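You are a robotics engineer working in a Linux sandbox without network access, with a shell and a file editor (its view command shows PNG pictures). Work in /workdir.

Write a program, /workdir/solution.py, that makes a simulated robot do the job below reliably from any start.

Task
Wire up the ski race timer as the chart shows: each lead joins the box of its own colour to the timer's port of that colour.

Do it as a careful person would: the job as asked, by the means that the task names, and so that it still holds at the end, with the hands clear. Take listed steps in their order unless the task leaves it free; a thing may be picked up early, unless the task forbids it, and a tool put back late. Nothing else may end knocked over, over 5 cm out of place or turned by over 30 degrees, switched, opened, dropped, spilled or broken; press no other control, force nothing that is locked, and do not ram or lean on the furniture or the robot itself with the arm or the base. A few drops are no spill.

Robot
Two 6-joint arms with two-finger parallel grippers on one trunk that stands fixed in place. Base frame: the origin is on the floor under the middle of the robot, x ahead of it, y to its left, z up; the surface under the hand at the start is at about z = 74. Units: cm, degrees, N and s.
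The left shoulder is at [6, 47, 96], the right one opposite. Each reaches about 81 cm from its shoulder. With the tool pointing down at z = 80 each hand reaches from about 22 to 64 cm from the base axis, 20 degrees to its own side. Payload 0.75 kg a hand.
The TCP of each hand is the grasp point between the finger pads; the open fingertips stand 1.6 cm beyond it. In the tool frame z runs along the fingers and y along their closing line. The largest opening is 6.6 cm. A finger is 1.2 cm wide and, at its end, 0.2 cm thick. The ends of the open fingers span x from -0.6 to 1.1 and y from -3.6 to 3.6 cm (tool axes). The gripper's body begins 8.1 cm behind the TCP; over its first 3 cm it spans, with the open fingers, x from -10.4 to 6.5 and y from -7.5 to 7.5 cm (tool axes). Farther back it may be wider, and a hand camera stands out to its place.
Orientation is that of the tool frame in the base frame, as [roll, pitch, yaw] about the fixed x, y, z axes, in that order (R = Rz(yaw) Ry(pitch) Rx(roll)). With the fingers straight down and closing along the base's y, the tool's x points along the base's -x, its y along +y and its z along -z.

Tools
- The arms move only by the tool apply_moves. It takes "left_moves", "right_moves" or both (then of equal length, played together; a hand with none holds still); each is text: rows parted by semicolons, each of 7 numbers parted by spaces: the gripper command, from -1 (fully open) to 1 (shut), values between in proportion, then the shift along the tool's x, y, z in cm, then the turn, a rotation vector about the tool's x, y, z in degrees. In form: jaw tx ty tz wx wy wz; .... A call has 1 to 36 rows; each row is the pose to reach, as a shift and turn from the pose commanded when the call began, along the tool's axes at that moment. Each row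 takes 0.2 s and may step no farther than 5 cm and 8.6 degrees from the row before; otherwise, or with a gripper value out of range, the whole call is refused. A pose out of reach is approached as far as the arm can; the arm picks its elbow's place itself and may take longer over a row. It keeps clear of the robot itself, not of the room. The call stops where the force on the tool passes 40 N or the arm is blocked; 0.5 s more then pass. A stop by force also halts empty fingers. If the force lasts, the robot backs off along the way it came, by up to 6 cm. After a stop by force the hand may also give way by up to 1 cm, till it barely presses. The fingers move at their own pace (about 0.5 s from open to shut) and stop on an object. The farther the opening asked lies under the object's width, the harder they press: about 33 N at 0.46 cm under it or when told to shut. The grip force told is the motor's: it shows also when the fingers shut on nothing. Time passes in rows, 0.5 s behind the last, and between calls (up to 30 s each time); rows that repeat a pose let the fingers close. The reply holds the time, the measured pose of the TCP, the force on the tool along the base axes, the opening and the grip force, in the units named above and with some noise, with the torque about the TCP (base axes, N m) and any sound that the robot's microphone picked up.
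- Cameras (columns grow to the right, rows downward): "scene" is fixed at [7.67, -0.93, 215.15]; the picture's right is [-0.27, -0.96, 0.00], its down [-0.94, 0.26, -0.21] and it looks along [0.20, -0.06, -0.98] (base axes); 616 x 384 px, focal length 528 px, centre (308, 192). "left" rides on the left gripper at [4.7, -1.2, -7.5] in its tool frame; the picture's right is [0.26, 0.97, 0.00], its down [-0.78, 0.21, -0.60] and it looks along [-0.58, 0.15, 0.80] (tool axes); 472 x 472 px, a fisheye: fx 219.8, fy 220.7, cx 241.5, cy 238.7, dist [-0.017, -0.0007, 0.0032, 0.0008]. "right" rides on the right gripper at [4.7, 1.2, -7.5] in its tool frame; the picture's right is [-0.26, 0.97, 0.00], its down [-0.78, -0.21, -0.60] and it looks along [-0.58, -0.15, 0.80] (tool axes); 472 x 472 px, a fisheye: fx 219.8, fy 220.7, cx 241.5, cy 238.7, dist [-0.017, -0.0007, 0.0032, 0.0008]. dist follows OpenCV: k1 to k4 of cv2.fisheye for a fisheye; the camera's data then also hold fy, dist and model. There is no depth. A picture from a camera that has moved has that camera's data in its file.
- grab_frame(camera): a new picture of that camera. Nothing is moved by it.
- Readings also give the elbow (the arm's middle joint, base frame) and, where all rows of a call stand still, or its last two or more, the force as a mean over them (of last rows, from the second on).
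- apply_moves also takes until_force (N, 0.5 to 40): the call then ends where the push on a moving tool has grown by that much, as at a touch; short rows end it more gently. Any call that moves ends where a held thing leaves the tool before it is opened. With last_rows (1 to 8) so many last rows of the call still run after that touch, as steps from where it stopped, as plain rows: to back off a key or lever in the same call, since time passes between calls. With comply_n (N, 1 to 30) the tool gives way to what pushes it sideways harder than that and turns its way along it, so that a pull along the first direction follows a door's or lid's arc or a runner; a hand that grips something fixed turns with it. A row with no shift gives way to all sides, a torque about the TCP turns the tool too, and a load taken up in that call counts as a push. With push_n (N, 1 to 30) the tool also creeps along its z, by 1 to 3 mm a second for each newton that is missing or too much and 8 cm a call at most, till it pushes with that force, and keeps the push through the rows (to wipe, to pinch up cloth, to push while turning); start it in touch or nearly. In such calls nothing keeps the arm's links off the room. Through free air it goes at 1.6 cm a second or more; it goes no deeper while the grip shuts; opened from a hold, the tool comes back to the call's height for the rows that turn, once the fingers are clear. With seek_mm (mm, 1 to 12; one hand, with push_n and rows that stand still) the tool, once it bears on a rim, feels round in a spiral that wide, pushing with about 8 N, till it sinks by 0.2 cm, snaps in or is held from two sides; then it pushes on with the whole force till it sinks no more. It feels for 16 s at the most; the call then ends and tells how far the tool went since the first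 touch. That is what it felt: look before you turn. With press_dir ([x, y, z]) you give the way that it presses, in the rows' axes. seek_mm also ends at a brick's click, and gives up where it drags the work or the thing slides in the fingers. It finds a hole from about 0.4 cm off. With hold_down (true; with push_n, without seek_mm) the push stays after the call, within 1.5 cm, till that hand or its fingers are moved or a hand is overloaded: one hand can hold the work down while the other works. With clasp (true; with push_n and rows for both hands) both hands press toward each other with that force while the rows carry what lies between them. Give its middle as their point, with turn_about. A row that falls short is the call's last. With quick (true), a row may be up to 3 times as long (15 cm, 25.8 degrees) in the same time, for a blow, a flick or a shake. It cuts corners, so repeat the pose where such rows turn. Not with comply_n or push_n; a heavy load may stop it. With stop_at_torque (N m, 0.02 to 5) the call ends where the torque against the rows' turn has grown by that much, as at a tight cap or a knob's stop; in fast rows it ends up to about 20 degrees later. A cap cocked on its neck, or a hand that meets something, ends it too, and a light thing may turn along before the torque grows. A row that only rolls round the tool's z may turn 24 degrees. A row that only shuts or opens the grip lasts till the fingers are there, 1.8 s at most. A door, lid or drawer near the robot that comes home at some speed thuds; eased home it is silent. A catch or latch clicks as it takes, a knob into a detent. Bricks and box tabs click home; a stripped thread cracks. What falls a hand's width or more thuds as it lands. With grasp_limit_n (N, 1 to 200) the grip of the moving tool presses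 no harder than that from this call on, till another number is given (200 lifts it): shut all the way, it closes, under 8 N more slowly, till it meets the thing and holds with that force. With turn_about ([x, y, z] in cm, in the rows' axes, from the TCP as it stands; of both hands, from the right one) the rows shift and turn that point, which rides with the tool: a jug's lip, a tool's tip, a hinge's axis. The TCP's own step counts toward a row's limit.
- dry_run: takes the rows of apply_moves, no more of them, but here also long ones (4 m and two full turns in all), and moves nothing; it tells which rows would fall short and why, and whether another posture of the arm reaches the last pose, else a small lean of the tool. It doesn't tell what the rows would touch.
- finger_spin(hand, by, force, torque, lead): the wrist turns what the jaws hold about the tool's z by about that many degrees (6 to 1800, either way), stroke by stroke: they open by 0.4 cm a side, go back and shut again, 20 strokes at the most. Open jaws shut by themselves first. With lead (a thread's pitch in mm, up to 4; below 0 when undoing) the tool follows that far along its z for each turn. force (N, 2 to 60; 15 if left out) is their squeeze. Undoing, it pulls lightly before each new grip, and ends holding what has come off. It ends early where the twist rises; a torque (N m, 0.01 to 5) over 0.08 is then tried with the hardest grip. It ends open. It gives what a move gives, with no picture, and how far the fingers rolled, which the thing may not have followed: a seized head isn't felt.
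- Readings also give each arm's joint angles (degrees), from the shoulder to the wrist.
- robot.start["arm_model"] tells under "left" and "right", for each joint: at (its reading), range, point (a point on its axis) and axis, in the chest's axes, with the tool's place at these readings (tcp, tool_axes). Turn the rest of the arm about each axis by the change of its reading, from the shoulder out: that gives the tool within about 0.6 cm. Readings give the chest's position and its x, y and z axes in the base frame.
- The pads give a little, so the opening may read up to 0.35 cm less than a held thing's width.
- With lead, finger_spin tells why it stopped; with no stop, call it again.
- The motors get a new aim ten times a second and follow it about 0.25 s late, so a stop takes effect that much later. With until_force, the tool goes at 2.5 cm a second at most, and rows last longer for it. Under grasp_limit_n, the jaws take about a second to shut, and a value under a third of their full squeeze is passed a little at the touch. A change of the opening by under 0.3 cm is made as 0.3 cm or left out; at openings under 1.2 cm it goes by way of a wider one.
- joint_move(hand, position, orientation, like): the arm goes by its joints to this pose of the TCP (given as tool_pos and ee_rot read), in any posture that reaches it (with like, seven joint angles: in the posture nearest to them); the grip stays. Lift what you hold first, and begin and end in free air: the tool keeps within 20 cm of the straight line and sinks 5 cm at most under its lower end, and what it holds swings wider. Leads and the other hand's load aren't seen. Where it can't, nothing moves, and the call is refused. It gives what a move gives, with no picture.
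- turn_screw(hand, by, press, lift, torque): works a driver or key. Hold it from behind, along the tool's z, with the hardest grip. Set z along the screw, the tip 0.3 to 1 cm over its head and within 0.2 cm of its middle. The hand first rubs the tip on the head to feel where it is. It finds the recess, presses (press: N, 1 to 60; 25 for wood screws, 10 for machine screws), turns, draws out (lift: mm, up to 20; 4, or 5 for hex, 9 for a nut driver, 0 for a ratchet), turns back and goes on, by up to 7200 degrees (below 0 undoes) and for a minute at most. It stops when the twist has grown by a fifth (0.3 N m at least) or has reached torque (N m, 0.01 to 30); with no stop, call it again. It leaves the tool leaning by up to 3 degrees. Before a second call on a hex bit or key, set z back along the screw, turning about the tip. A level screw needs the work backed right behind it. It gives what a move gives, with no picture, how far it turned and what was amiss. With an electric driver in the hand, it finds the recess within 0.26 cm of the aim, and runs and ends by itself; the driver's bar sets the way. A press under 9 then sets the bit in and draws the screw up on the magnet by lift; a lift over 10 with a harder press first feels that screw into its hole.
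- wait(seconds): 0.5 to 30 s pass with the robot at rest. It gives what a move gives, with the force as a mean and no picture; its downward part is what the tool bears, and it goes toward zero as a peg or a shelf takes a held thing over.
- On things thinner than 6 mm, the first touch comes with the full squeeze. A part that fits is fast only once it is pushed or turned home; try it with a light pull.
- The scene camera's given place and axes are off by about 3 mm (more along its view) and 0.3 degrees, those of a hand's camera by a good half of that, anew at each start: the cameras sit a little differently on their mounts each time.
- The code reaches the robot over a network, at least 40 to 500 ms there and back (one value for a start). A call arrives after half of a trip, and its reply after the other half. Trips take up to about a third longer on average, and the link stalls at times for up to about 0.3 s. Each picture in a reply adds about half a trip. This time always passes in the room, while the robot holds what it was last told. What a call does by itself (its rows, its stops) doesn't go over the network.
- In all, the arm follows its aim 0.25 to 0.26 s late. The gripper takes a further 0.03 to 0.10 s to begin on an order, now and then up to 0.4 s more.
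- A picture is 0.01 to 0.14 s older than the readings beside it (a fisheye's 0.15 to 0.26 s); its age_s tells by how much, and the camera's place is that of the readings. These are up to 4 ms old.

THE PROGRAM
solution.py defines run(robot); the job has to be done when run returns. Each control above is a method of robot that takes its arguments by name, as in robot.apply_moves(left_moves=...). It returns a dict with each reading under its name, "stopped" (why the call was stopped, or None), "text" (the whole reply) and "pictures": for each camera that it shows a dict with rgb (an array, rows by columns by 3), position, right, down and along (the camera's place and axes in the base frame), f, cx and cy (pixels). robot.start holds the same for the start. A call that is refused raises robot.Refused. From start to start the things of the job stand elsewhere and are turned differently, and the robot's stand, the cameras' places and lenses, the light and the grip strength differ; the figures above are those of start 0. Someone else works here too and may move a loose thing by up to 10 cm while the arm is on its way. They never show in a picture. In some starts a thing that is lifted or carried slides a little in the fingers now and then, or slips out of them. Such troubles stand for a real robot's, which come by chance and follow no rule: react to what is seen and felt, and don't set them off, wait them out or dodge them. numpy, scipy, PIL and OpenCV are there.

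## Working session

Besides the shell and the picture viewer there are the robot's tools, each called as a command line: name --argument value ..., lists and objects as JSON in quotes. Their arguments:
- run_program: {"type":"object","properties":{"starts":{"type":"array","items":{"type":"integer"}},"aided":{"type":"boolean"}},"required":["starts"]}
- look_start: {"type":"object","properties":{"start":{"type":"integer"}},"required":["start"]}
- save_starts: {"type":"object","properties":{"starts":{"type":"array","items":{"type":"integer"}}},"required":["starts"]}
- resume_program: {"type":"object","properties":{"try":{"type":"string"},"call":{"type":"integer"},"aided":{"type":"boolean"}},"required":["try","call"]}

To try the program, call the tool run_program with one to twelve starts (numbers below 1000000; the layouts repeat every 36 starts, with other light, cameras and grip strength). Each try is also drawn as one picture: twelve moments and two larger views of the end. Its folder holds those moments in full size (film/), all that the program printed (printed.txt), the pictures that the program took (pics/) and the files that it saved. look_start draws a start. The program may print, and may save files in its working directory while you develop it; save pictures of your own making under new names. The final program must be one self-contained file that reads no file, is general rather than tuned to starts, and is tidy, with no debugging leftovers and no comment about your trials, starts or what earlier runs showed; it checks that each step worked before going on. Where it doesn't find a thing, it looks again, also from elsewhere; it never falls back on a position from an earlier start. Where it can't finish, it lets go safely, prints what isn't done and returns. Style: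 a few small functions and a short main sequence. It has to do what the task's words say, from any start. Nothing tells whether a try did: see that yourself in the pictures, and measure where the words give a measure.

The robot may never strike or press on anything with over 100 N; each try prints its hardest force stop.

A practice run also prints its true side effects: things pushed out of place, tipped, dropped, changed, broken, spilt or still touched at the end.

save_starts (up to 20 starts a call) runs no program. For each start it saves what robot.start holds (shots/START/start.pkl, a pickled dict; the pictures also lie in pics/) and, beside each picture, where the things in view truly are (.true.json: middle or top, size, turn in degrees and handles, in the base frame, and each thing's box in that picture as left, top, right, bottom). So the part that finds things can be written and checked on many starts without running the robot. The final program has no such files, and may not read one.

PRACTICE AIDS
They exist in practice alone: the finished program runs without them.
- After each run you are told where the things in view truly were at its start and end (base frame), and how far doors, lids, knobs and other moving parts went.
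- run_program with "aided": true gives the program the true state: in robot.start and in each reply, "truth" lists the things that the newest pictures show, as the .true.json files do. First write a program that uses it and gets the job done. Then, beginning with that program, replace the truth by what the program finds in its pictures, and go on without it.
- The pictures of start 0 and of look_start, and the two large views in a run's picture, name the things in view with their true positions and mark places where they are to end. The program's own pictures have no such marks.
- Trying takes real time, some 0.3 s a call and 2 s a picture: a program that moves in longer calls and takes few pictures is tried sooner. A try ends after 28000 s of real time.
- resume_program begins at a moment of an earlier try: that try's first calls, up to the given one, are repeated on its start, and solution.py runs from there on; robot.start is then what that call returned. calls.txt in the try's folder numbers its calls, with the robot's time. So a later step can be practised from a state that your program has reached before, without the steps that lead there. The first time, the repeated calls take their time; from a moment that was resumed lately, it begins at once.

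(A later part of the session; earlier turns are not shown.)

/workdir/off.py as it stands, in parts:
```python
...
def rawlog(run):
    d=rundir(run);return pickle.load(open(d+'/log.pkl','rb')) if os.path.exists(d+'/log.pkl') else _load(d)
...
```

```bash
cd /workdir; cat src/40_cal.py src/50_find.py
```

```text
# ---------------------------------------------------------------- calibration

SURVEY = (  # x, y, z, yaw, lean and roll of the left hand; the right one mirrors them
    (36, 20, 99, 0, 0, 0), (36, 18, 94, -80, 25, 0), (37, 14, 92, -45, 35, 12), (38, 8, 92, -10, 30, -12),
    (34, 4, 88, 0, 30, 0), (33, 14, 88, 15, 25, 15), (35, 24, 88, -20, 22, -10), (33, 33, 90, 10, 10, 0),
    (36, 38, 94, -35, 25, 10), (34, 30, 100, -15, 15, 0))
PARK = (31, 38, 101, 0, 0, 0)


def station(arm, x, y, z, yaw, lean, roll):
    return tool_pose((x, arm.side * y, z), arm.side * yaw, lean, arm.side * roll)


def survey(arm, attempt):
    """Take pictures from many postures; learn from them what the gripper hides and what white looks like."""
    views = []
    for place in SURVEY:
        arm.move(twist((-attempt, 0, 1.5 * attempt)) @ station(arm, *place))
        views.append(arm.look())
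    arm.move(station(arm, *PARK))
    brightness = np.percentile([view.soft.max(2) for view in views], 80, axis=0)
    arm.unhidden = cv2.erode((brightness > 0.5 * np.percentile(brightness, 85)).astype(np.uint8), np.ones((9, 9)))
    table = grid(np.arange(24, 42, 0.5), np.arange(-35, 35, 0.5), TABLE)
    seen = [view.sample(view.rgb, table)[view.sample(arm.unhidden, table) > 0] for view in views]
    arm.white = np.median(np.concatenate(seen), axis=0)
    return views


def matches(views):
    """Rays to the same details of the room in pairs of views: indices i, j and rays a, b."""
    sift, found, pairs = cv2.SIFT_create(1200, contrastThreshold=0.012), [], []
    for view in views:
        points, codes = sift.detectAndCompute(cv2.cvtColor(view.rgb, cv2.COLOR_RGB2GRAY), view.arm.unhidden)
        found.append((view.rays(np.array([p.pt for p in points]) - 0.25), np.sqrt(codes / codes.sum(1, keepdims=True))))
    for i, j in itertools.combinations(range(len(views)), 2):
        likeness = found[i][1] @ found[j][1].T
        best, (second, first) = likeness.argmax(1), np.partition(likeness, -2, 1)[:, -2:].T
        sure = np.nonzero((likeness.argmax(0)[best] == np.arange(len(best))) & (1 - first < 0.55 * (1 - second)))[0]
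        if len(sure) >= 15:
            pairs += [(i, j, found[i][0][k], found[j][0][best[k]]) for k in sure[:150]]
    return [np.array(column) for column in zip(*pairs)]


def calibrate(arms, views):
    """Find the errors of joint readings and camera mounts that make matching rays meet."""
    i, j, a, b = matches(views)

    def misses(errors):
        cameras = np.array([view.corrected(errors.reshape(2, 12)[arms.index(view.arm)]) for view in views])
        ray_a, ray_b = np.einsum("nij,nj->ni", cameras[i, :3, :3], a), np.einsum("nij,nj->ni", cameras[j, :3, :3], b)
        base = cameras[i, :3, 3] - cameras[j, :3, 3]
        normal_a, normal_b = np.cross(base, ray_a), np.cross(base, ray_b)
        return views[0].focal[0] * (normal_a * ray_b).sum(1) / np.sqrt((normal_a ** 2 + normal_b ** 2).sum(1) + 1e-6)

    errors, spread = np.zeros(24), np.tile([1.2, 0.6, 0.6, 2, 2, 2] + [0.2] * 6, 2)
    for tolerance in (15, 15, 10, 6, 4, 2, 1, 1, 0.6, 0.6, 0.6, 0.6):
        miss = misses(errors)
        weight = 1 / np.hypot(1, miss / tolerance) / max(tolerance, 1)
        slope = np.array([(misses(errors + 1e-4 * unit) - miss) / 1e-4 * weight for unit in np.eye(24)])
        errors -= solve(slope @ slope.T + np.diag(spread ** -2.0), slope @ (miss * weight) + errors / spread ** 2)
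    dbg("quality", np.mean(abs(miss) < 1))
    if np.mean(abs(miss) < 1) < 0.25:
        raise Trouble("the pictures do not agree with each other")
    for arm, error in zip(arms, errors.reshape(2, 12)):
        arm.error = error
    for view in views:
        view.pose = view.corrected(view.arm.error)


# ---------------------------------------------------------------- finding sockets and plugs

def rim(socket):
    """The edge of the disc round a socket."""
    angle = np.linspace(0, 2 * np.pi, 36, endpoint=False)
    return apply(socket, DISC * np.c_[0 * angle, np.cos(angle), np.sin(angle)])


def fit_socket(views, socket, key, depth=True):
    """Shift a socket's pose till its disc lies on the edges in the pictures: a port's is coloured, a box's dark."""
    def score(shift, reach):
        edge = rim(socket @ twist(shift * (depth, 1, 1)))[::-1 if key[1] == "port" else 1]
        return sum(view.contrast(key[0], edge, reach) for view in views)

    for reach in (3, 2, 1):
        socket = socket @ twist(climb(lambda shift: score(shift, reach), np.full(3, 0.06 * reach)) * (depth, 1, 1))
    return socket


def facing(views, socket):
    """The views that show a socket's disc largest."""
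    clear = [view for view in views if view.sample(view.arm.unhidden, rim(socket)[None]).all()]
    return sorted(clear, key=lambda view: -np.ptp(view.pixels(rim(socket)), axis=0).prod())[:8]


def find_sockets(views):
    """For each colour the poses of the timer's port (a coloured disc) and of the box's socket (a dark one)."""
    xs, ys, zs = np.arange(38, 62, 0.5), np.arange(-56, 56, 0.25), TABLE + np.arange(1, 8.5, 0.25)
    radius = norm(grid(*[np.arange(-2.25, 2.3, 0.25)] * 2), axis=-1)
    disc, ring = (radius > 0.4) & (radius < 1.3), (radius > 1.6) & (radius < 2.2)
    kernel = disc / disc.sum() - ring / ring.sum()
    scores = np.array([cv2.filter2D(mosaic(views, grid(x, ys, zs), (-1, 0, 0)), -1, kernel)[:, 8:-8] for x in xs])
    sockets = {}
    for (layer, colour), (kind, sign) in itertools.product(enumerate(COLOURS), (("port", 1), ("box", -1))):
        i, j, k = np.unravel_index(np.argmax(sign * scores[..., layer]), scores.shape[:3])
        socket = pose((xs[i], ys[j], zs[k + 8]))
        sockets[colour, kind] = fit_socket(facing(views, socket), socket, (colour, kind))
    return lined_up(views, sockets)


def lined_up(views, sockets):
    """The sockets, turned to face out of their row; one that is found a little off the row is fitted again in it."""
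    xs, ys, zs = np.transpose([socket[:3, 3] for socket in sockets.values()])
    slope, offset = siegelslopes(xs, ys)
    for key, x, y, z in zip(sockets, xs, ys, zs):
        in_row = pose((offset + slope * y, y, np.median(zs)), -np.degrees(slope))
        sockets[key], off = pose((x, y, z), yaw_of(in_row)), norm(in_row[:3, 3] - (x, y, z))
        if off > 3:
            raise Trouble(f"the socket of the {key[0]} {key[1]} is not found")
        if off > 0.35:
            sockets[key] = fit_socket(facing(views, in_row), in_row, key, depth=False)
    return sockets


def patch(layer, yaw, back, front, right, left):
    """For each 0.2 cm cell of a map, the mean over a rectangle given in the axes of a plug lying there."""
    along, aside, _ = np.moveaxis(apply(pose(yaw=-yaw), grid(*[np.arange(-25, 26) * 0.2] * 2, 0)), 2, 0)
    inside = (along > back) & (along < front) & (aside > right) & (aside < left)
    return cv2.filter2D(layer, -1, inside / inside.sum(), borderType=cv2.BORDER_CONSTANT)


def find_plugs(tints, points, colour):
    """The likeliest plugs of a colour in a map of the table, as scores from 0 to 1 and poses."""
    tint, dark, scores = tints[..., COLOURS.index(colour)], tints[..., -1], []
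    for yaw in range(0, 360, 10):
        body = np.minimum(patch(tint, yaw, -1.3, 1.3, 0.1, 0.65), patch(tint, yaw, -1.3, 1.3, -0.65, -0.1))
        flank = np.minimum(patch(tint, yaw, -1.3, 1.3, 0.95, 1.5), patch(tint, yaw, -1.3, 1.3, -1.5, -0.95))
        boot, cord = patch(dark - tint / 2, yaw, -2.4, -1.65, -0.35, 0.35), patch(tint, yaw, -4.2, -2.8, -0.4, 0.4)
        pin = patch(dark / 2 + tint, yaw, 1.8, 4, -0.4, 0.4)
        scores.append((body - flank).clip(0) * (0.8 + 0.5 * (boot + cord - pin)))
    best, yaws, plugs = np.max(scores, axis=0), 10 * np.argmax(scores, axis=0), []
    for _ in range(4):
        cell = np.unravel_index(best.argmax(), best.shape)
        plugs.append((best[cell], pose(points[cell], yaws[cell])))
        local = apply(inv(plugs[-1][1]), points)
        best[np.hypot(local[..., 0] / 3.2, local[..., 1] / 1.4) < 1] = 0
    return plugs


def find_cords(tints, points, colour):
    """Poses along the cords of a colour in a map of the table, where they run straight with nothing beside them."""
    tint, clutter, scores = tints[..., COLOURS.index(colour)], tints[..., :-1].max(2), []
    for yaw in range(0, 180, 10):
        core = np.minimum(patch(tint, yaw, -1.5, 0, -0.25, 0.25), patch(tint, yaw, 0, 1.5, -0.25, 0.25))
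        scores.append(core - 2 * (patch(clutter, yaw, -1.2, 1.2, 0.65, 1.8) + patch(clutter, yaw, -1.2, 1.2, -1.8, -0.65)))
    best, yaws, cords = np.max(scores, axis=0), 10 * np.argmax(scores, axis=0), []
    while best.max() > 0.08:
        cell = np.unravel_index(best.argmax(), best.shape)
        cords.append(pose(points[cell], yaws[cell]))
        best[norm(points - points[cell], axis=-1) < 1.5] = 0
    return cords


def cord_lengths(tints, points, colour, plug):
    """For each cell of a map, how far it is from a plug along the cord of that colour; off the cord, over CORD."""
    tint = tints[..., COLOURS.index(colour)]
    cord = cv2.dilate(((tint > 0.1) & (tint == tints[..., :-1].max(2))).astype(np.uint8), np.ones((7, 7)))
    reached, lengths = (norm(points - plug[:3, 3], axis=-1) < 3).astype(np.uint8), 3
    for _ in range(5 * CORD):
        reached, lengths = reached | cv2.dilate(reached, None) & cord, lengths + 0.2 * (1 - reached)
    return lengths


def outline(view, plug):
    """The edges of a plug's coloured parts as a view from behind sees them, each with the colour on its left."""
    eye, part = apply(inv(plug), view.pose[:3, 3]), np.linspace(-1, 1, 9)
    up, side = np.arctan2(eye[2], eye[1]), np.arccos(RADIUS / max(norm(eye[1:]), RADIUS))
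    end, edge = HALF - 0.04, RADIUS - 0.02
    curves = [(1.3 * part, RADIUS, side), (-1.3 * part, RADIUS, -side), (end, edge, -1.2 * part),
              (-end, edge, 2.0 - 0.3 * part), (-end, edge, -2.0 - 0.3 * part),
              (-HALF, 0.43, 1.5 * part), (-HALF - BOOT, 0.26, -0.9 * part)]
    return apply(plug, [np.stack(np.broadcast_arrays(x, r * np.cos(up + a), r * np.sin(up + a)), -1) for x, r, a in curves])


def fit_plug(view, plug, colour, freedom):
    """Move a plug's pose till its outline fits a picture; freedom is the spread of x, y, z, yaw and pitch."""
    def score(change, reach):
        edges = outline(view, plug @ pose(change[:3], *change[3:]))
        return view.contrast(colour, edges, reach) - 0.002 * norm(change / freedom) ** 2

    tries = np.random.default_rng(0).normal(size=(500, 5)) * freedom * np.linspace(0, 1, 500)[:, None]
    change = max(tries, key=lambda change: score(change, 5))
    for reach in (4, 2, 1):
        change = change + climb(lambda step: score(change + step, reach), reach * np.array([0.04, 0.03, 0.03, 0.6, 0.8]))
    return plug @ pose(change[:3], *change[3:]), score(change, 2)
```

```bash
cd /workdir; cat src/60_plan.py
```

```text
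# ---------------------------------------------------------------- planning

EDGES = (  # of one side of the gripper with its fingers ajar, in the tool's axes; the first is the fingertip's
    ((-0.5, 1.45, 1.5), (0.95, 1.45, 1.5)), ((-0.5, 1.45, 1.5), (-2.8, 3.7, -4.5)), ((0.95, 1.45, 1.5), (2.8, 3.7, -4.5)),
    ((-3, 7.5, -8), (2.5, 7.5, -8)), ((-3, 0, -8), (-3, 7.5, -8)), ((2.5, 0, -8), (2.5, 7.5, -8)),
    ((-10.4, 2.4, -10), (-3, 2.4, -12)), ((6.5, 2.4, -8.2), (5, 2.4, -7.3)), ((3.5, 3, -10), (3.5, 3, -22)))
GRIPPER = np.concatenate([np.linspace(*edge, 8) * (1, side, 1) for edge in EDGES for side in (1, -1)])
STYLES = sorted(itertools.product((LEAN, 10, -10), (0, 12, -12, 24, -24), (0, 180)), key=lambda s: abs(s[1]) + s[2] / 10)
BEST_STYLE = (LEAN, 0, 0)                        # lean, roll and yaw of the tool on a plug that is to be plugged in
CORD_STYLES = [(lean, 0, yaw) for yaw in (0, 180, 25, -25, 155, -155) for lean in (10, -10, LEAN)]

# An arm takes a plug and lays it on a spot or, with no spot, plugs it in. Given a cord, it takes the lead there instead.
Step = collections.namedtuple("Step", "arm colour plug style spot cord", defaults=(None, None))


class Bench:
    """The table with its row of boxes, and what is known of the plugs."""

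    def __init__(self, sockets):
        self.sockets, self.row = sockets, sockets[COLOURS[0], "port"]
        self.height = np.mean([socket[2, 3] for socket in sockets.values()]) - SOCKET_HEIGHT
        self.front = min(socket[0, 3] for socket in sockets.values())
        self.filled = {}                         # for each socket with a plug in it, whether that is home
        self.pulled = []                         # sockets from which a plug had to be pulled out again
        self.misses = []                         # colour, place and kind of trouble of what could not be taken
        self.laid = []                           # colours and places of plugs that were laid down
        self.table = None                        # the newest map of the whole table

    def map(self, views, xs, ys):
        """The tints at the height of lying plugs, and the points that they belong to."""
        points = grid(np.arange(*xs, 0.2), np.arange(*ys, 0.2), self.height + RADIUS)
        on_table = (apply(inv(self.row), points)[..., :1] < -0.5) & (points[..., :1] > EDGE)
        tints = mosaic(views, points, (0, 0, 1))
        tints[..., :-1] -= cv2.medianBlur((255 * tints[..., :-1]).astype(np.uint8), 41) / 255
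        return tints.clip(0) * on_table, points

    def map_round(self, view, place):
        x, y, _ = place[:3, 3]
        return self.map([view], (x - 8, x + 8), (y - 8, y + 8))

    def missed(self, colour, place):
        """The kinds of trouble that were met at a place."""
        return [kind for name, where, kind in self.misses if name == colour and distance(where, place) < 2]

    def just_laid(self, colour, plug):
        return any(name == colour and distance(where, plug) < 4 for name, where in self.laid[-1:])

    def loose(self, colour, least, near=None):
        """The plugs of a colour that lie on the table, or on the strip of it that leads to a socket."""
        strip = slice(None) if near is None else abs(self.table[1][0, :, 1] - self.sockets[near][1, 3]) < 11
        found = find_plugs(*[layers[:, strip] for layers in self.table], colour)
        found = [(score - 0.2 * self.missed(colour, plug).count(Absent), plug) for score, plug in found]
        found = [(score, plug) for score, plug in found if score > least and not self.is_plugged(colour, plug)]
        found = sorted(found, key=lambda item: -item[0])[:2 - len(self.anchors(colour))]
        return [plug for score, plug in found if score > min(found[0][0] - 0.3, 0.45)]

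    def cords(self, colour):
        """Poses along a lead's cord, but for the stretch that hangs from a socket."""
        return [cord for cord in find_cords(*self.table, colour) if cord[0, 3] < self.front - 12
                or all(abs(cord[1, 3] - socket[1, 3]) > 4.5 for socket in self.anchors(colour))]

    def strays(self, colour):
        """Places where a cord goes out of sight: in between the boxes, over the table's edge, or anywhere else."""
        cords = [cord[:2, 3] for cord in self.cords(colour) if abs(cord[0, 0]) > 0.5]
        ends = [self.table[1].reshape(-1, 3)[(lengths * (lengths < CORD)).argmax()] for lengths in self.from_anchors(colour)]
        return ([self.lying(self.front, y, 0) for x, y in cords if x > self.front - 3]
                + [self.lying(EDGE - 1, y, 180) for x, y in cords if x < EDGE + 3] + [pose(end) for end in ends])

    def anchors(self, colour):
        """The sockets that hold an end of a lead."""
        return [self.sockets[key] for key in self.filled if key[0] == colour]

    def from_anchors(self, colour):
        """For each of these sockets a map of the lengths of cord from there."""
        return [cord_lengths(*self.table, colour, self.lying(self.front - 4, socket[1, 3], 0)) for socket in self.anchors(colour)]

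    def in_the_way(self, plug, key):
        """Whether a plug lies where it could not be taken once this socket is filled."""
        x, y, _ = (inv(self.sockets[key]) @ plug)[:3, 3]
        return x > -8 and abs(y) < 5.5

    def is_plugged(self, colour, plug):
        """Whether this is how a plug that sits in a socket shows in the map."""
        places = [inv(socket) @ plug for socket in self.anchors(colour)]
        return any(place[0, 3] > -3 and abs(place[1, 3]) < 4 and abs(place[0, 0]) > 0.9 for place in places)

    def spots(self):
        """A grid of x, y and yaw for laying plugs down."""
        return grid(np.arange(EDGE + 7, self.front - 9, 2), np.arange(-40, 41, 2), np.arange(-105, 106, 15))

    @functools.cache
    def ease(self, arm):
        """For each spot, how likely an arm can grasp a plug laid there, which may spring round a little."""
        reached = [self.can_grasp(arm, self.lying(*spot)) for spot in self.spots.reshape(-1, 3)]
        reached = np.reshape(reached, self.spots.shape[:3]).astype(float)
        return reached * gaussian_filter(reached, (0.7, 1.2, 1.5), mode="nearest")

    def lying(self, x, y, yaw):
        return pose((x, y, self.height + RADIUS), yaw)

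    def clearance(self, tool):
        """How far the gripper stays from the boxes, from plugs that are in and from the robot's stand."""
        points = apply(tool, GRIPPER)
        height, before = points[:, 2] - self.height, -apply(inv(self.row), points)[:, 0]
        tall = np.any([abs(points[:, 1] - self.sockets[c, "box"][1, 3]) < 8.5 for c in ("green", "yellow", "blue")], axis=0)
        gaps = [np.maximum(before - 2 * tall * (height > 7), height - 11 - 5.5 * tall), np.maximum(points[:, 0] - 18, height - 10)]
        for key in self.filled:
            local = apply(inv(self.sockets[key]), points)
            gaps.append(np.maximum(-local[:, 0] - 4, norm(local[:, 1:], axis=1) - RADIUS))
        return np.min(gaps)

    def can_grasp(self, arm, plug, style=BEST_STYLE, spare=4):
        tool = grasp(plug, style)
        return (all(self.clearance(raised(tool, by)) > 0.3 + spare / 8 for by in (0, 2, 4))
                and all(arm.posture(raised(tool, by), spare) is not None for by in (13, 0, 7)))


def raised(tool, by):
    return twist((0, 0, by)) @ tool


def grasp(plug, style):
    """The tool's pose round a lying plug, a little behind its middle, with the fingertips on the table."""
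    lean, roll, yaw = style
    tool = tool_pose(apply(plug, (-0.25, 0, 0)), yaw_of(plug) + yaw, lean, roll)
    too_low = plug[2, 3] - RADIUS - apply(tool, GRIPPER[:16])[:, 2].min()
    return tool @ twist((0, 0, too_low / tool[2, 2]))


HELD = inv(grasp(pose(), BEST_STYLE))            # where a plug is meant to lie in the hand


def offered(socket, held, depth, left=0.0, up=0.0, pitch=0.0):
    """The tool's pose that holds the pin's tip this deep in a socket."""
    return socket @ pose((depth - HALF - PIN, left, up), pitch=pitch) @ inv(held)


STAND_OFF = (-6.5, 0, 2, -12)                    # depth, left, up and pitch from where plug and socket are measured


def rolled(arm, socket):
    """The socket's pose, rolled about its axis so that this arm can work it; None if it cannot."""
    for roll in (0, 8, -8, 16, -16, 24, -24):
        turned = socket @ pose(roll=roll * arm.side)
        postures = [arm.posture(offered(turned, HELD, *place)) for place in ((PIN + 0.5,), (0,), (-3, 0, 1), STAND_OFF)]
        if all(angles is not None for angles in postures) and np.ptp(postures, axis=0).max() < 75:
            return turned
    return None


def able(arms, socket):
    """The arms that can work a socket, the one that does it with less roll first."""
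    return sorted((arm for arm in arms if rolled(arm, socket) is not None), key=lambda arm: abs(rolled(arm, socket)[2, 1]))


def free_spots(bench, takers, colour, plug):
    """Poses to lay a plug down in for a taker, the best first; a lead with no end in must not trail to the edge."""
    (tints, points), (x, y, yaw) = bench.table, np.moveaxis(bench.spots, -1, 0)
    clutter = tints[..., :-1].max(2) * (norm(points - plug[:3, 3], axis=-1) > 2)
    covers = [patch(clutter, turn, -2, 2, -2.5, 2.5) + patch(clutter, turn, -4.9, 4.9, -2, 2) for turn in yaw[0, 0]]
    cells = [np.indices(x.shape)[2], (x - points[0, 0, 0]) / 0.2, (y - points[0, 0, 1]) / 0.2]
    ease, turn = np.max([bench.ease(arm) for arm in takers], axis=0), abs((yaw - yaw_of(plug) + 180) % 360 - 180)
    cost = map_coordinates(covers, cells, order=0) + 0.004 * np.hypot(x - plug[0, 3], y - plug[1, 3]) + 0.0008 * turn
    cost += 0.002 * abs(y - bench.sockets[colour, "port"][1, 3]) - 0.25 * ease
    cost += sum(0.04 * (np.hypot(x - where[0, 3], y - where[1, 3]) < 4.5) for name, where in bench.laid if name == colour)
    if not bench.anchors(colour):
        cost += 0.015 * (EDGE + 11 + 25 * np.cos(np.radians(yaw)) - x).clip(0) + 0.0015 * turn
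    return [bench.lying(*spot) for spot in bench.spots[ease > 0.5][np.argsort(cost[ease > 0.5])]]


def plan_relay(bench, arms, takers, colour, plug):
    """A step that lays a plug where one of the takers can grasp it; None if there is none."""
    grasps = [(arm, style) for style in STYLES for arm in sorted(arms, key=lambda arm: arm not in takers)
              if bench.can_grasp(arm, plug, style)]
    skip = len(bench.missed(colour, plug)) // 2 % max(len(grasps), 1)
    spots, grasps = free_spots(bench, takers, colour, plug), grasps[skip:] + grasps[:skip]
    for first, (arm, style) in itertools.product(range(0, len(spots), 25), grasps):
        for spot in spots[first:first + 25]:
            if bench.can_grasp(arm, spot, style):
                return Step(arm, colour, plug, style, spot)
    return None


def tug_spots(bench, colour, plug, cord, length):
    """Poses to drag a cord to, held at this length from its plug, so that the plug follows to the open table."""
    middle, leash = ((EDGE + bench.front) / 2, bench.sockets[colour, "port"][1, 3], 0), distance(cord, plug)
    if plug[0, 3] < EDGE:
        return [bench.lying(bench.front - 13, middle[1] + turn / 15, yaw_of(cord) + turn) for turn in (75, -75, 45, -45)]

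    def cost(spot):
        return abs((spot + (plug - spot) * leash / distance(spot, plug))[:3, 3] - middle) @ (0.7, 0.2, 0)

    spots = [twist(far * pose(yaw=yaw)[:3, 0]) @ cord for far in (7, 10, 13) for yaw in range(0, 360, 30)]
    return sorted((spot for spot in spots if spot[0, 3] > EDGE + 3 and distance(spot, plug) > leash + 4
                   and all(distance(spot, socket) < CORD - length for socket in bench.anchors(colour))), key=cost)


def plan_tug(bench, arms, colour, plug):
    """A step that draws a plug, or the end of its cord that shows, to the open table; None if there is none."""
    lengths, plugs, cords = cord_lengths(*bench.table, colour, plug), [plug] + bench.loose(colour, 0.45), []
    costs = lengths + sum(12 * (lengths > others) for others in bench.from_anchors(colour))
    for cord in bench.cords(colour):
        cell = norm(bench.table[1] - cord[:3, 3], axis=-1).argmin()
        if EDGE + 2 < cord[0, 3] < bench.front - 3 and lengths.flat[cell] < 30 and min(distance(cord, p) for p in plugs) > 3.5:
            cords.append((costs.flat[cell] + 5 * len(bench.missed(colour, cord)), lengths.flat[cell], cord))
    for _, length, cord in sorted(cords, key=lambda item: item[0]):
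        grasps = [(arm, style) for style in CORD_STYLES for arm in arms if bench.can_grasp(arm, cord, style)]
        for spot, (arm, style) in itertools.product(tug_spots(bench, colour, plug, cord, length)[:8], grasps):
            if bench.can_grasp(arm, spot, style):
                return Step(arm, colour, plug, style, spot, cord)
    return None


def steps(bench, arms, key):
    """Steps toward filling a socket, the best first.

    Of two loose plugs the one nearer to the table's edge goes first, as its pull swings the other away from there.
    """
    for colour in COLOURS:
        for plug in bench.loose(colour, 0.6, key) if colour != key[0] else ():
            if bench.in_the_way(plug, key) and len(bench.missed(colour, plug)) < 3:
                yield plan_relay(bench, arms, arms, colour, plug)
    colour, takers = key[0], able(arms, bench.sockets[key])
    plugs = sorted(bench.loose(colour, 0.3), key=lambda plug: (
        len(bench.missed(colour, plug)) // 4, not bench.just_laid(colour, plug), not bench.in_the_way(plug, key), plug[0, 3]))
    for plug in plugs:
        missed = bench.missed(colour, plug)
        if missed[-1:] == [Covered] or len(missed) in (3, 5):
            yield plan_tug(bench, arms, colour, plug)
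        for arm in takers:
            if len(missed) < 2 and bench.can_grasp(arm, plug):
                yield Step(arm, colour, plug, BEST_STYLE)
        yield plan_relay(bench, arms, takers, colour, plug)
    for plug in sorted(plugs + bench.strays(colour), key=lambda plug: len(bench.missed(colour, plug)) // 2):
        yield plan_tug(bench, arms, colour, plug)


def plan(bench, arms, key):
    for step in filter(None, steps(bench, arms, key)):
        return step
    raise Trouble(f"no {key[0]} plug lies where it can be grasped")
```

```bash
cd /workdir; cat src/70_act.py src/80_main.py src/99_dev.py
```

```text
# ---------------------------------------------------------------- handling plugs

LOOKOUTS = ((15, 101), (9, 98), (22, 104))       # y and z from which the left hand looks at the table
SWEEP = np.array([0, 8, 16, 8, 0, -8, -16, -8, 0, 0])  # rolls of the wrist that sweep a pin's tip 1 cm to each side
WIGGLE = [(6, 8)] * 2 + [(6, -8)] * 2 + [(-6, 8)] * 2 + [(-6, -8)] * 2 + [(0, 0)]  # N to the left and up in a push


def park(arm):
    """Take the hand, open, to its place at the side."""
    arm.opening = OPEN
    if arm.astray:
        arm.jump(station(arm, *PARK))
    else:
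        arm.move(station(arm, *PARK))


def look_around(arms, bench, attempt):
    """Map the table anew with both hands; a deep table takes two pictures from each."""
    views = []
    for arm in arms:
        for x in np.linspace(bench.front - 9, 38, 1 + (bench.front > 50.5)):
            arm.move(station(arm, x, *LOOKOUTS[attempt % len(LOOKOUTS)], 0, 0, 0))
            views.append(arm.look())
        park(arm)
    bench.table = bench.map(views, (EDGE - 3, bench.front + 2), (-55, 55))


def holds(arm):
    return arm.opening == 0 and 1.1 < arm.width() < 1.6


def check_held(arm):
    if not holds(arm):
        raise Absent(f"the {arm.hand} hand holds no plug")


def look_down(arm, bench, place, style):
    """Bring the hand over a place on the table, and return its view with a map made from it."""
    arm.move(raised(grasp(place, style), 13), raised(grasp(place, style), 7))
    view = arm.look()
    return view, bench.map_round(view, place)


def look_closely(arm, bench, colour, plug, style):
    """A lying plug's exact pose as seen from over it."""
    for _ in range(3):
        (view, near), expected = look_down(arm, bench, plug, style), plug
        score, plug = max(find_plugs(*near, colour), key=lambda found: min(found[0], 0.7) - 0.04 * distance(found[1], expected))
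        plug, fit = fit_plug(view, plug @ pose(yaw=style[2]), colour, np.array([0.3, 0.2, 0.1, 4, 2]))
        dbg("  close look", ncall(arm.robot), round(score, 2), round(fit, 2), expected[:3, 3], plug[:3, 3], round(yaw_of(expected)), round(yaw_of(plug)), "pitch", np.degrees(plug[2, 0]).round(1))
        plug = bench.lying(*plug[:2, 3], yaw_of(plug) + style[2])
        if score < 0.35 or fit < 0.25:
            break
        if not bench.can_grasp(arm, plug, style, spare=0):
            raise Trouble(f"the {colour} plug cannot be grasped as it lies")
        if distance(plug, expected) < 2 and abs(yaw_of(inv(expected) @ plug)) < 25:
            return plug
        arm.move(raised(arm.pose(), 6))
    raise Absent(f"the {colour} plug is not where it was seen")


def close_on(arm, tool, down, squeeze=200):
    """Come down round what lies on the table, aiming this far below it, and shut the fingers."""
    arm.grip(AJAR)
    for height in (3.5, 2.4, 1.7, 1.6, 1.5):
        arm.move(raised(tool, height))
        miss = (inv(raised(tool, height)) @ arm.pose())[:3, 3]
        dbg("   descend", height, miss)
        if height < 2 and abs(miss[1]) < 0.25 and norm(miss) < 0.45:
            break
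    arm.move(raised(tool, -down), step=1, learn=False)
    dbg("   down", (inv(tool) @ arm.pose())[:3, 3], arm.reply[arm.hand + "_contact_force"])
    arm.relax()
    dbg("   relaxed", (inv(tool) @ arm.pose())[:3, 3], arm.reply[arm.hand + "_contact_force"])
    arm.grip(0, squeeze)
    dbg("   width", arm.width(), ncall(arm.robot))


def way_up(arm, bench, plug, style):
    """Poses that lift a lying plug tail first, as steeply as can be, so that a cord across its pin stays behind."""
    tip, hand = plug @ pose((HALF + PIN, 0, 0.4)), pose((-HALF - PIN, 0, 0)) @ inv(plug) @ grasp(plug, style)
    for steep in (55, 45, 35, 20):
        way = [tip @ pose(pitch=-part * steep) @ twist((-back, 0, 0)) @ hand for part, back in ((0.5, 0), (1, 0), (1, 5))]
        way.append(raised(way[-1], 9 - 9.5 * np.sin(np.radians(steep))))
        if all(bench.clearance(tool) > 0.8 and arm.posture(tool) is not None for tool in way):
            dbg("   tail first", steep)
            return way
    return [raised(grasp(plug, style), 7)]


def pick(arm, bench, plug, style, wary):
    """Grasp a plug and lift it; if wary, not with a cord in the fingers."""
    close_on(arm, grasp(plug, style), 0.15)
    check_held(arm)
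    if wary and arm.width() > 2 * RADIUS - 0.03:
        raise Covered("a cord is caught with the plug")
    try:
        arm.move(*way_up(arm, bench, plug, style), step=2, learn=False)
    except Trouble as trouble:
        raise Covered("the plug is held down") from trouble
    check_held(arm)


def tug(arm, bench, colour, plug, style, spot, cord):
    """Take a lead by its cord and drag that to a spot; a plug that hangs over the table's edge is hoisted first."""
    seen = [inv(cord) @ found for found in find_cords(*look_down(arm, bench, cord, style)[1], colour)]
    seen = [found[:3, 3] for found in seen if abs(found[0, 0]) > 0.8 and norm(found[:3, 3]) < 2.5]
    if not seen:
        raise Absent(f"the {colour} cord is not where it was seen")
    tool, end = grasp(cord @ twist(min(seen, key=norm)), style), grasp(spot, style)
    dbg("  tug", ncall(arm.robot), cord[:2, 3], min(seen, key=norm))
    close_on(arm, tool, 0.4, squeeze=8)
    way = [raised(tool, 2), raised(end, 2.5), raised(end, 0.7)]
    if plug[0, 3] < EDGE:
        port = bench.sockets[colour, "port"]
        slack = max(distance(port, tool) ** 2 - distance(port, end) ** 2, 0) ** 0.5
        way.insert(1, twist((end - tool)[:3, 3]) @ raised(tool, min(SOCKET_HEIGHT + slack, 24)))
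    arm.move(*way, step=1.2, learn=False)
    bench.laid.append((colour, twist((spot - cord)[:3, 3]) @ plug))


def carry(arm, bench, target):
    """Take a held plug to a pose, in a lane that keeps clear of the boxes and of the robot's stand."""
    ends = [arm.pose(), target.copy()]
    if distance(ends[0], target) < 7 and norm(turn_of(inv(target) @ ends[0])) < 25:
        ends = []
    for end in ends:
        end[0, 3], end[2, 3] = np.clip(end[0, 3], 30, bench.front - 11), bench.height + 9.5
    arm.move(*[end for end in ends if arm.posture(end) is not None], target, step=2.4)
    check_held(arm)


def lay_down(arm, bench, tool):
    carry(arm, bench, raised(tool, 4))
    arm.move(raised(tool, 1.2))
    arm.move(raised(tool, 0.1), step=1, learn=False)
    arm.grip(AJAR)
    arm.move(raised(tool, 13))


def tip_in(arm, socket, held):
    """Where the pin's tip is: how deep in the socket, how far to its left and above it."""
    return apply(inv(socket) @ arm.pose() @ held, (HALF + PIN, 0, 0))


def measure(arm, bench, key):
    """Bring the plug before a socket; find the socket's pose and the plug's pose in the hand in one picture."""
    socket = rolled(arm, bench.sockets[key])
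    carry(arm, bench, offered(socket, HELD, *STAND_OFF))
    view = arm.look()
    plug, fit = fit_plug(view, arm.pose() @ HELD, key[0], np.array([0.5, 0.15, 0.25, 1.5, 7]))
    held, seen = inv(arm.pose()) @ plug, fit_socket([view], socket, key, depth=False)
    slid = inv(HELD) @ held
    dbg("  measure", ncall(arm.robot), round(fit, 2), "held", slid[:3, 3], turn_of(slid), "socket", (inv(socket) @ seen)[:3, 3], "q", arm.angles())
    if fit < 0.25 or abs(slid[0, 3]) > 0.9 or abs(slid[2, 3]) > 0.6 or norm(turn_of(slid)) > 13:
        raise Trouble("the plug lies badly in the hand")
    return seen, held


def find_hole(arm, socket, held, spread):
    """Set the tip on the socket a little above its hole, then sweep it from side to side and down till it is in."""
    for depth, up in ((-3.5, 1.2), (-2.2, 0.6), (-1.4, 0.25), (-0.9, 0.1), (-0.5, 0)):
        arm.move(offered(socket, held, depth, 0, spread + up))
        dbg("   near", depth, tip_in(arm, socket, held))
    dbg("   trail", ncall(arm.robot), arm.trail[0], arm.trail[1])
    for depth in (-0.15, 0.2, 0.5):
        arm.move(offered(socket, held, depth, 0, spread), learn=False)
        dbg("   touch", depth, tip_in(arm, socket, held), arm.reply[arm.hand + "_contact_force"])
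        if tip_in(arm, socket, held)[0] < depth - 0.2:
            break
    for up in np.arange(spread, -2.5 * spread, -0.07):
        check_held(arm)
        target = offered(socket, held, tip_in(arm, socket, held)[0], 0, up)
        arm.press(target, socket, [(4, 0, 0)] * len(SWEEP), spread * SWEEP)
        dbg("   sweep", ncall(arm.robot), round(up, 2), tip_in(arm, socket, held), arm.reply[arm.hand + "_contact_force"])
        if tip_in(arm, socket, held)[0] > 0.65:
            return True
    arm.move(offered(socket, held, -1.5), offered(socket, held, -3, 0, 1), step=1, learn=False)
    return False


def work(arm, socket, held, way):
    """Push (way 1) or pull (-1) at a plug, harder and harder and with a wiggle, and yield its depth after each stroke."""
    force, depth = 8, tip_in(arm, socket, held)[0]
    while force <= 44 and holds(arm):
        arm.press(offered(socket, held, depth), socket, [(way * min(force, 30), *side) for side in WIGGLE])
        before, depth = depth, tip_in(arm, socket, held)[0]
        dbg("   push" if way > 0 else "   pull", ncall(arm.robot), force, tip_in(arm, socket, held), turn_of(inv(socket) @ arm.pose() @ held), arm.reply[arm.hand + "_contact_force"], arm.width(), arm.reply.get("heard"))
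        force += 4 if abs(depth - before) < 0.5 and force < 32 else 1 if abs(depth - before) > 0.15 else 4
        yield depth


def let_go(arm):
    arm.relax()
    arm.grip(AJAR)
    arm.move(arm.pose() @ twist((0, 0, -6)), step=2)
    arm.grip(OPEN)


def push_home(arm, socket, held):
    """Push a plug in, let go and draw back; tell whether it has snapped in."""
    snaps = arm.snaps
    for depth in work(arm, socket, held, 1):
        if arm.snaps > snaps or depth > PIN + 0.6:
            break
    let_go(arm)
    return arm.snaps > snaps


def pull_out(arm, socket, held):
    """Pull a plug out, or else let go of it; tell whether it has come out."""
    if any(depth < 1.2 and holds(arm) for depth in work(arm, socket, held, -1)):
        arm.move(offered(socket, held, -1), offered(socket, held, -3, 0, 1), step=1, learn=False)
        return True
    let_go(arm)
    return False


def seated(arm, key, socket):
    """The pose of the plug that sits in a socket below the hand, and the gap that is left before its shoulder."""
    view = arm.look()
    socket = fit_socket([view], socket, key, depth=False)
    plug, fit = fit_plug(view, socket @ pose((-HALF - 0.3, 0, 0)), key[0], np.array([1, 0.02, 0.02, 0.3, 0.3]))
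    gap = -HALF - (inv(socket) @ plug)[0, 3]
    dbg("  seated", ncall(arm.robot), round(fit, 2), round(PIN - gap, 2), (inv(socket) @ plug)[:3, 3], turn_of(inv(socket) @ plug))
    if fit < 0.2 or gap < -0.8:
        raise Trouble(f"there is no plug in the {key[0]} {key[1]}")
    return plug, gap


def grasp_again(arm, socket, plug, gap):
    """Take hold of a plug that sits in a socket, and return its pose in the hand."""
    tool, arm.opening = offered(socket, HELD, PIN - gap), AJAR
    for back in (3.5, 2.4, 1.2, 0):
        arm.move(tool @ twist((0, 0, -back)), step=1, learn=back > 2)
    arm.grip(0)
    return inv(arm.pose()) @ plug


def secure(arm, bench, key, socket, snapped):
    """See that a socket's plug is home. One that is not is grasped anew and pushed, and at last pulled out."""
    for attempt in range(4):
        bench.filled.pop(key, None)
        plug, gap = seated(arm, key, socket)
        bench.filled[key] = gap < 0.2 if attempt else gap < 0.11 and snapped
        if bench.filled[key] or attempt == 3:
            return
        held = grasp_again(arm, socket, plug, gap)
        if attempt != 2 or bench.pulled.count(key) > 1:
            push_home(arm, socket, held)
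        elif pull_out(arm, socket, held):
            bench.pulled.append(key)
            del bench.filled[key]
            raise Trouble(f"something is in the way in the {key[0]} {key[1]}")


def plug_in(arm, bench, key):
    for spread in (0.15, 0.25, 0.35):
        socket, held = measure(arm, bench, key)
        if find_hole(arm, socket, held, spread):
            secure(arm, bench, key, socket, push_home(arm, socket, held))
            return
    raise Trouble(f"the plug does not go into the {key[0]} {key[1]}")


@contextlib.contextmanager
def or_lay_down(arm, bench, tool):
    """If what follows fails with a plug in the air, lay that down."""
    try:
        yield
    except Trouble:
        if holds(arm) and arm.pose()[2, 3] > bench.height + 2.5:
            lay_down(arm, bench, tool)
        raise


def withdraw(arm, bench):
    """Let go of whatever is between the fingers, and go up and away."""
    with contextlib.suppress(Trouble):
        if arm.opening == 0:
            arm.grip(AJAR)
        height = arm.pose()[2, 3] - bench.height
        if height < 12:
            back = arm.pose() @ twist((0, 0, -5 if height > 3 else 0))
            arm.move(back, raised(back, 15 - (back[2, 3] - bench.height)), learn=False)
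    with contextlib.suppress(Trouble):
        park(arm)


# ---------------------------------------------------------------- the job

# The yellow and blue leads, which lie in front, are tied to the timer before any lead is swept across the table.
ORDER = (("yellow", "port"), ("blue", "port"), ("blue", "box"), ("yellow", "box"),
         ("green", "port"), ("green", "box"), ("red", "port"), ("red", "box"))


def transfer(arm, bench, key, colour, plug, style, spot):
    """Pick up a plug, and plug it in or lay it on a spot; if that fails, put it back."""
    wary = Covered not in bench.missed(colour, plug)
    plug = look_closely(arm, bench, colour, plug, style)
    with or_lay_down(arm, bench, grasp(plug, style)):
        pick(arm, bench, plug, style, wary)
        if spot is None:
            plug_in(arm, bench, key)
        else:
            lay_down(arm, bench, grasp(spot, style))
            bench.laid.append((colour, spot))


def take_step(bench, key, arm, colour, plug, style, spot, cord):
    try:
        if cord is None:
            transfer(arm, bench, key, colour, plug, style, spot)
        else:
            bench.misses += [(colour, cord, Trouble), (colour, plug, Trouble)]
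            tug(arm, bench, colour, plug, style, spot, cord)
    except Trouble as trouble:
        if cord is None:
            bench.misses.append((colour, plug, type(trouble)))
        raise
    finally:
        withdraw(arm, bench)


def connect(arms, bench, key):
    """Get a loose plug of its colour into a socket."""
    failures = 0
    for _ in range(12):
        if key in bench.filled or failures > 6:
            return
        try:
            look_around(arms, bench, failures)
            dbg("##", key, ncall(arms[0].robot), [(round(float(s), 2), *p[:2, 3].round(1).tolist(), round(yaw_of(p))) for s, p in find_plugs(*bench.table, key[0])], [a.hand for a in able(arms, bench.sockets[key])])
            step = plan(bench, arms, key)
            dbg("  plan", step.arm.hand, step.colour, step.plug[:2, 3], step.style, None if step.spot is None else (step.spot[:2, 3], round(yaw_of(step.spot))), "" if step.cord is None else ("TUG", step.cord[:2, 3]))
            take_step(bench, key, *step)
        except Trouble as trouble:
            dbg("  TROUBLE", trouble, ncall(arms[0].robot))
            failures += 1


def inspect(arms, bench, key):
    """Look whether a plug is still home; if it is not, push it home or lay it down before its socket."""
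    arm = able(arms, bench.sockets[key])[0]
    socket = rolled(arm, bench.sockets[key])
    over, spot = offered(socket, HELD, PIN) @ twist((0, 0, -7)), bench.lying(bench.front - 15, socket[1, 3], 0)
    with contextlib.suppress(Trouble), or_lay_down(arm, bench, grasp(spot, BEST_STYLE)):
        arm.move(raised(over, 6), over)
        secure(arm, bench, key, socket, bench.filled[key])
    withdraw(arm, bench)


def explore(arms):
    """Calibrate the arms and find the sockets, looking again if that does not work."""
    for attempt in range(3):
        try:
            for arm in arms:
                park(arm)
            views = survey(arms[0], attempt) + survey(arms[1], attempt)
            calibrate(arms, views)
            bench = Bench(find_sockets(views))
            dbg("cal", arms[0].error, arms[1].error, "height", bench.height, {k: s[:3, 3].round(2).tolist() for k, s in bench.sockets.items()})
            return bench
        except Trouble as trouble:
            print(f"Looking again, as {trouble}.")
    return None


def run(robot):
    arms = [Arm(robot, "left"), Arm(robot, "right")]
    bench = explore(arms)
    if bench is None:
        print("No lead is plugged in: the sockets were not found.")
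        return
    for _ in range(3):
        for key in ORDER:
            connect(arms, bench, key)
        for key in list(bench.filled):
            inspect(arms, bench, key)
        undone = [" ".join(key) for key in ORDER if not bench.filled.get(key)]
        if not undone:
            break
    print("Not plugged in fully: " + ", ".join(undone) + "." if undone else "All four leads are plugged in.")

# ======== development wrapper
import pickle as _pk, time as _time, os as _os, traceback as _tb
np.set_printoptions(precision=2, suppress=True, linewidth=200)
_LOGF = None
def dbg(*a):
    if _LOGF: print(*a, file=_LOGF, flush=True)
class _Spy:
    def __init__(s, robot, replay=None):
        s.r = robot; s.Refused = robot.Refused; s.log = []; s.replay = replay
        s.start = replay[0] if replay else robot.start
    def __getattr__(s, name):
        def call(**kw):
            n = len(s.log)
            if s.replay and n < len(s.replay[1]):
                nm, k0, r = s.replay[1][n]
                if nm != name: dbg('REPLAY MISMATCH', n, nm, name)
            else:
                try: r = getattr(s.r, name)(**kw)
                except s.Refused as e:
                    dbg('REFUSED', name, e); s.log.append((name, kw, e)); raise
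            s.log.append((name, kw, r))
            if isinstance(r, Exception): raise r
            if r.get('stopped'): dbg('  call', n + 1, name, 'stopped:', r['stopped'])
            return r
        return call
def ncall(robot): return len(robot.log)
_run = run
def run(robot):
    global _LOGF
    _LOGF = open('dbg.txt', 'w')
    replay = None
    if _REPLAY:
        st, lg = _load(_REPLAY[0]); replay = (st, lg[:_REPLAY[1]])
    spy = _Spy(robot, replay); t = _time.time()
    try: _run(spy)
    except SystemExit: pass
    except Exception:
        dbg(_tb.format_exc()); raise
    finally:
        dbg('real time', round(_time.time() - t), 'calls', len(spy.log))
        _save(spy.start, spy.log)
def _pack(r):
    if not isinstance(r, dict): return str(r)
    return {**r, 'pictures': {k: {**p, 'rgb': cv2.imencode('.png', p['rgb'])[1]} for k, p in r.get('pictures', {}).items()}}
def _unpack(r):
    if not isinstance(r, dict): return r
    return {**r, 'pictures': {k: {**p, 'rgb': cv2.imdecode(p['rgb'], 1)} for k, p in r['pictures'].items()}}
def _save(start, log):
    items = [('start', {}, start)] + log
    for k in range(0, len(items), 250):
        _pk.dump([(a, b, _pack(c)) for a, b, c in items[k:k + 250]], open(f'log{k // 250}.pkl', 'wb'))
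def _load(d):
    items, k = [], 0
    while _os.path.exists(f'{d}/log{k}.pkl'):
        items += [(a, b, _unpack(c)) for a, b, c in _pk.load(open(f'{d}/log{k}.pkl', 'rb'))]; k += 1
    return items[0][2], items[1:]
```

```bash
cd /workdir; python3 w15.py 033_start32 blue -7.8 | head -40; grep -n "seated" runs/033_start32*/dbg.txt | cut -c1-150; for d in runs/033_start*; do echo $d $(cat $d/calls.txt | grep -c -i thud) $(grep -c -i 'pop' $d/calls.txt); done; ls runs/033_start32*; cat w15.py
```

```text
130 [44.0, -7.6, 78.7]; 131 [44.5, -7.7, 78.7]; 132 [45.0, -7.8, 78.6]; 133 [45.3, -7.8, 78.6]; 134 [45.6, -7.7, 78.5]; 135 [45.7, -7.9, 78.6]; 136 [46.2, -7.7, 78.6]; 137 [46.5, -7.7, 78.7]; 138 [47.1, -7.7, 78.6]; 139 [47.4, -7.8, 78.6]; 140 [47.8, -7.8, 78.5]; 141 [48.4, -7.8, 78.5]; 141 snap; 144 [48.3, -7.8, 78.5]; 203 snap; 264 snap; 325 snap; 386 snap; 425 snap; 486 snap; 
43:  seated 107 0.37 3.05 [-1.45 -0.02  0.  ] [-0.    0.05  0.09]
70:  seated 146 0.41 2.92 [-1.58  0.    0.  ] [-0.   -0.01 -0.13]
108:  seated 208 0.33 3.13 [-1.37 -0.01  0.  ] [-0.   -0.06 -0.  ]
145:  seated 269 0.37 3.05 [-1.45 -0.01  0.  ] [ 0.   -0.07  0.09]
182:  seated 330 0.41 3.1 [-1.4  -0.02  0.  ] [-0.    0.    0.13]
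219:  seated 391 0.4 3.03 [-1.47 -0.    0.  ] [-0.   -0.1  -0.02]
246:  seated 430 0.41 3.07 [-1.43  0.01  0.  ] [ 0.    0.04 -0.03]
283:  seated 491 0.35 3.12 [-1.38 -0.    0.  ] [ 0.   -0.06  0.01]
284:  seated 495 0.43 3.01 [-1.49 -0.    0.  ] [ 0.    0.03 -0.  ]
285:  seated 499 0.38 2.92 [-1.58 -0.01  0.  ] [ 0.    0.01 -0.07]
286:  seated 503 0.36 3.04 [-1.46 -0.01  0.  ] [ 0.   -0.03  0.05]
287:  seated 506 0.37 2.99 [-1.51 -0.02  0.  ] [ 0.   -0.04  0.07]
288:  seated 510 0.41 2.97 [-1.53 -0.01 -0.  ] [-0.    0.01  0.01]
289:  seated 514 0.38 3.01 [-1.49 -0.02  0.  ] [ 0.   -0.08  0.05]
290:  seated 518 0.43 3.02 [-1.48  0.   -0.  ] [-0.    0.02  0.01]
291:  seated 522 0.4 3.06 [-1.44 -0.01  0.  ] [ 0.   -0.02  0.04]
runs/033_start30 0 0
runs/033_start31 0 0
runs/033_start32 0 0
runs/033_start33 0 0
runs/033_start34 0 0
runs/033_start35 0 0
runs/033_start36 0 0
runs/033_start37 0 0
runs/033_start38 0 0
runs/033_start39 0 0
runs/033_start40 0 0
runs/033_start41 0 0
calls.txt
dbg.txt
film
film.png
log0.pkl
log1.pkl
log2.pkl
pics
printed.txt
solution.py
from off import *
run,name,y=sys.argv[1],sys.argv[2],float(sys.argv[3])
st,lg=rawlog(run);last=None
for n,(nm,kw,r) in enumerate(lg):
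    if isinstance(r,dict):
        for t in r.get('truth') or []:
            if name in t.get('name','') and 'plug' in t['name'] and abs(t['centre'][1]-y)<.3 and abs(t['centre'][2]-78.5)<.3 and t['centre']!=last:
                last=t['centre'];print(n+1,last,end='; ')
        if r.get('heard') and last: print(n+1,r['heard'],end='; ')
print()
```

```bash
cd /workdir; sed -n 52,70p runs/033_start32*/dbg.txt | cut -c1-170; cat > w22.py <<'E'
from off import *
import glob,os
for d in sorted(glob.glob('runs/'+sys.argv[1]+'_start*')):
    st,lg=rawlog(os.path.basename(d))
    ev=[(n+1,r['heard']) for n,(nm,kw,r) in enumerate(lg) if isinstance(r,dict) and r.get('heard')]
    stops=[(n+1,r['stopped'][:30]) for n,(nm,kw,r) in enumerate(lg) if isinstance(r,dict) and r.get('stopped')]
    print(d[5:], 'snaps',sum('snap' in str(e[1]) for e in ev), [e for e in ev if 'snap' not in str(e[1])], 'stops',len(stops), 'time', lg[-1][2]['time_s'])
E
python3 w22.py 033; tail -5 runs/033_start32*/printed.txt
```

```text
   width 1.34 124
   tail first 55
  measure 127 0.43 held [-0.52 -0.1  -0.27] [-0.01 -3.2  -0.46] socket [ 0.   -0.11 -0.14] q [61.89 45.71 72.1  -9.35 33.07 69.91]
   near -3.5 [-3.83  0.27  1.04]
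   near -2.2 [-2.51  0.07  0.52]
   near -1.4 [-1.47  0.08  0.22]
   near -0.9 [-0.99 -0.02  0.21]
   near -0.5 [-0.45 -0.02  0.15]
   trail 132 [-0.09 -1.47 -0.95 -0.47 -0.3   0.2 ] [ 0.26 -0.33 -0.02 -0.23  0.32  0.58]
   touch -0.15 [-0.13 -0.01  0.18] [-6.8, 11.2, 2.6]
   touch 0.2 [0.16 0.08 0.11] [-5.9, 9.6, 2.7]
   touch 0.5 [ 0.3  -0.03  0.07] [-9.8, 13.6, 3.1]
   sweep 136 0.15 [0.73 0.05 0.15] [-2.0, -2.1, 0.3]
   push 137 8 [1.09 0.07 0.29] [-0.11 -0.41  0.34] [-16.4, 12.9, 4.6] 1.32 None
   push 138 12 [1.71 0.1  0.17] [-0.09 -0.49  0.07] [-14.4, 5.3, -1.1] 1.34 None
   push 139 13 [2.02 0.11 0.09] [-0.17 -0.2   0.41] [-15.8, 2.8, 0.1] 1.32 None
   push 140 17 [2.4  0.1  0.08] [ 0.02 -0.17  0.18] [-20.7, 5.8, -0.1] 1.32 None
   push 141 21 [2.99 0.12 0.07] [-0.41 -0.4   0.27] [-18.3, -4.6, -1.0] 1.32 snap
  seated 146 0.41 2.92 [-1.58  0.    0.  ] [-0.   -0.01 -0.13]
033_start30 snaps 8 [] stops 8 time 1306.3
033_start31 snaps 9 [(272, 'pop')] stops 3 time 1404.8
033_start32 snaps 8 [] stops 0 time 1196.3
033_start33 snaps 8 [] stops 10 time 1540.3
033_start34 snaps 9 [(388, 'pop')] stops 17 time 1708.4
033_start35 snaps 8 [(154, 'thud')] stops 18 time 1741.8
033_start36 snaps 8 [] stops 0 time 1191.4
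033_start37 snaps 8 [] stops 0 time 1500.3
033_start38 snaps 8 [] stops 4 time 1254.2
033_start39 snaps 8 [] stops 9 time 1385.9
033_start40 snaps 8 [] stops 2 time 1214.7
033_start41 snaps 8 [] stops 6 time 1213.8
All four leads are plugged in.
```

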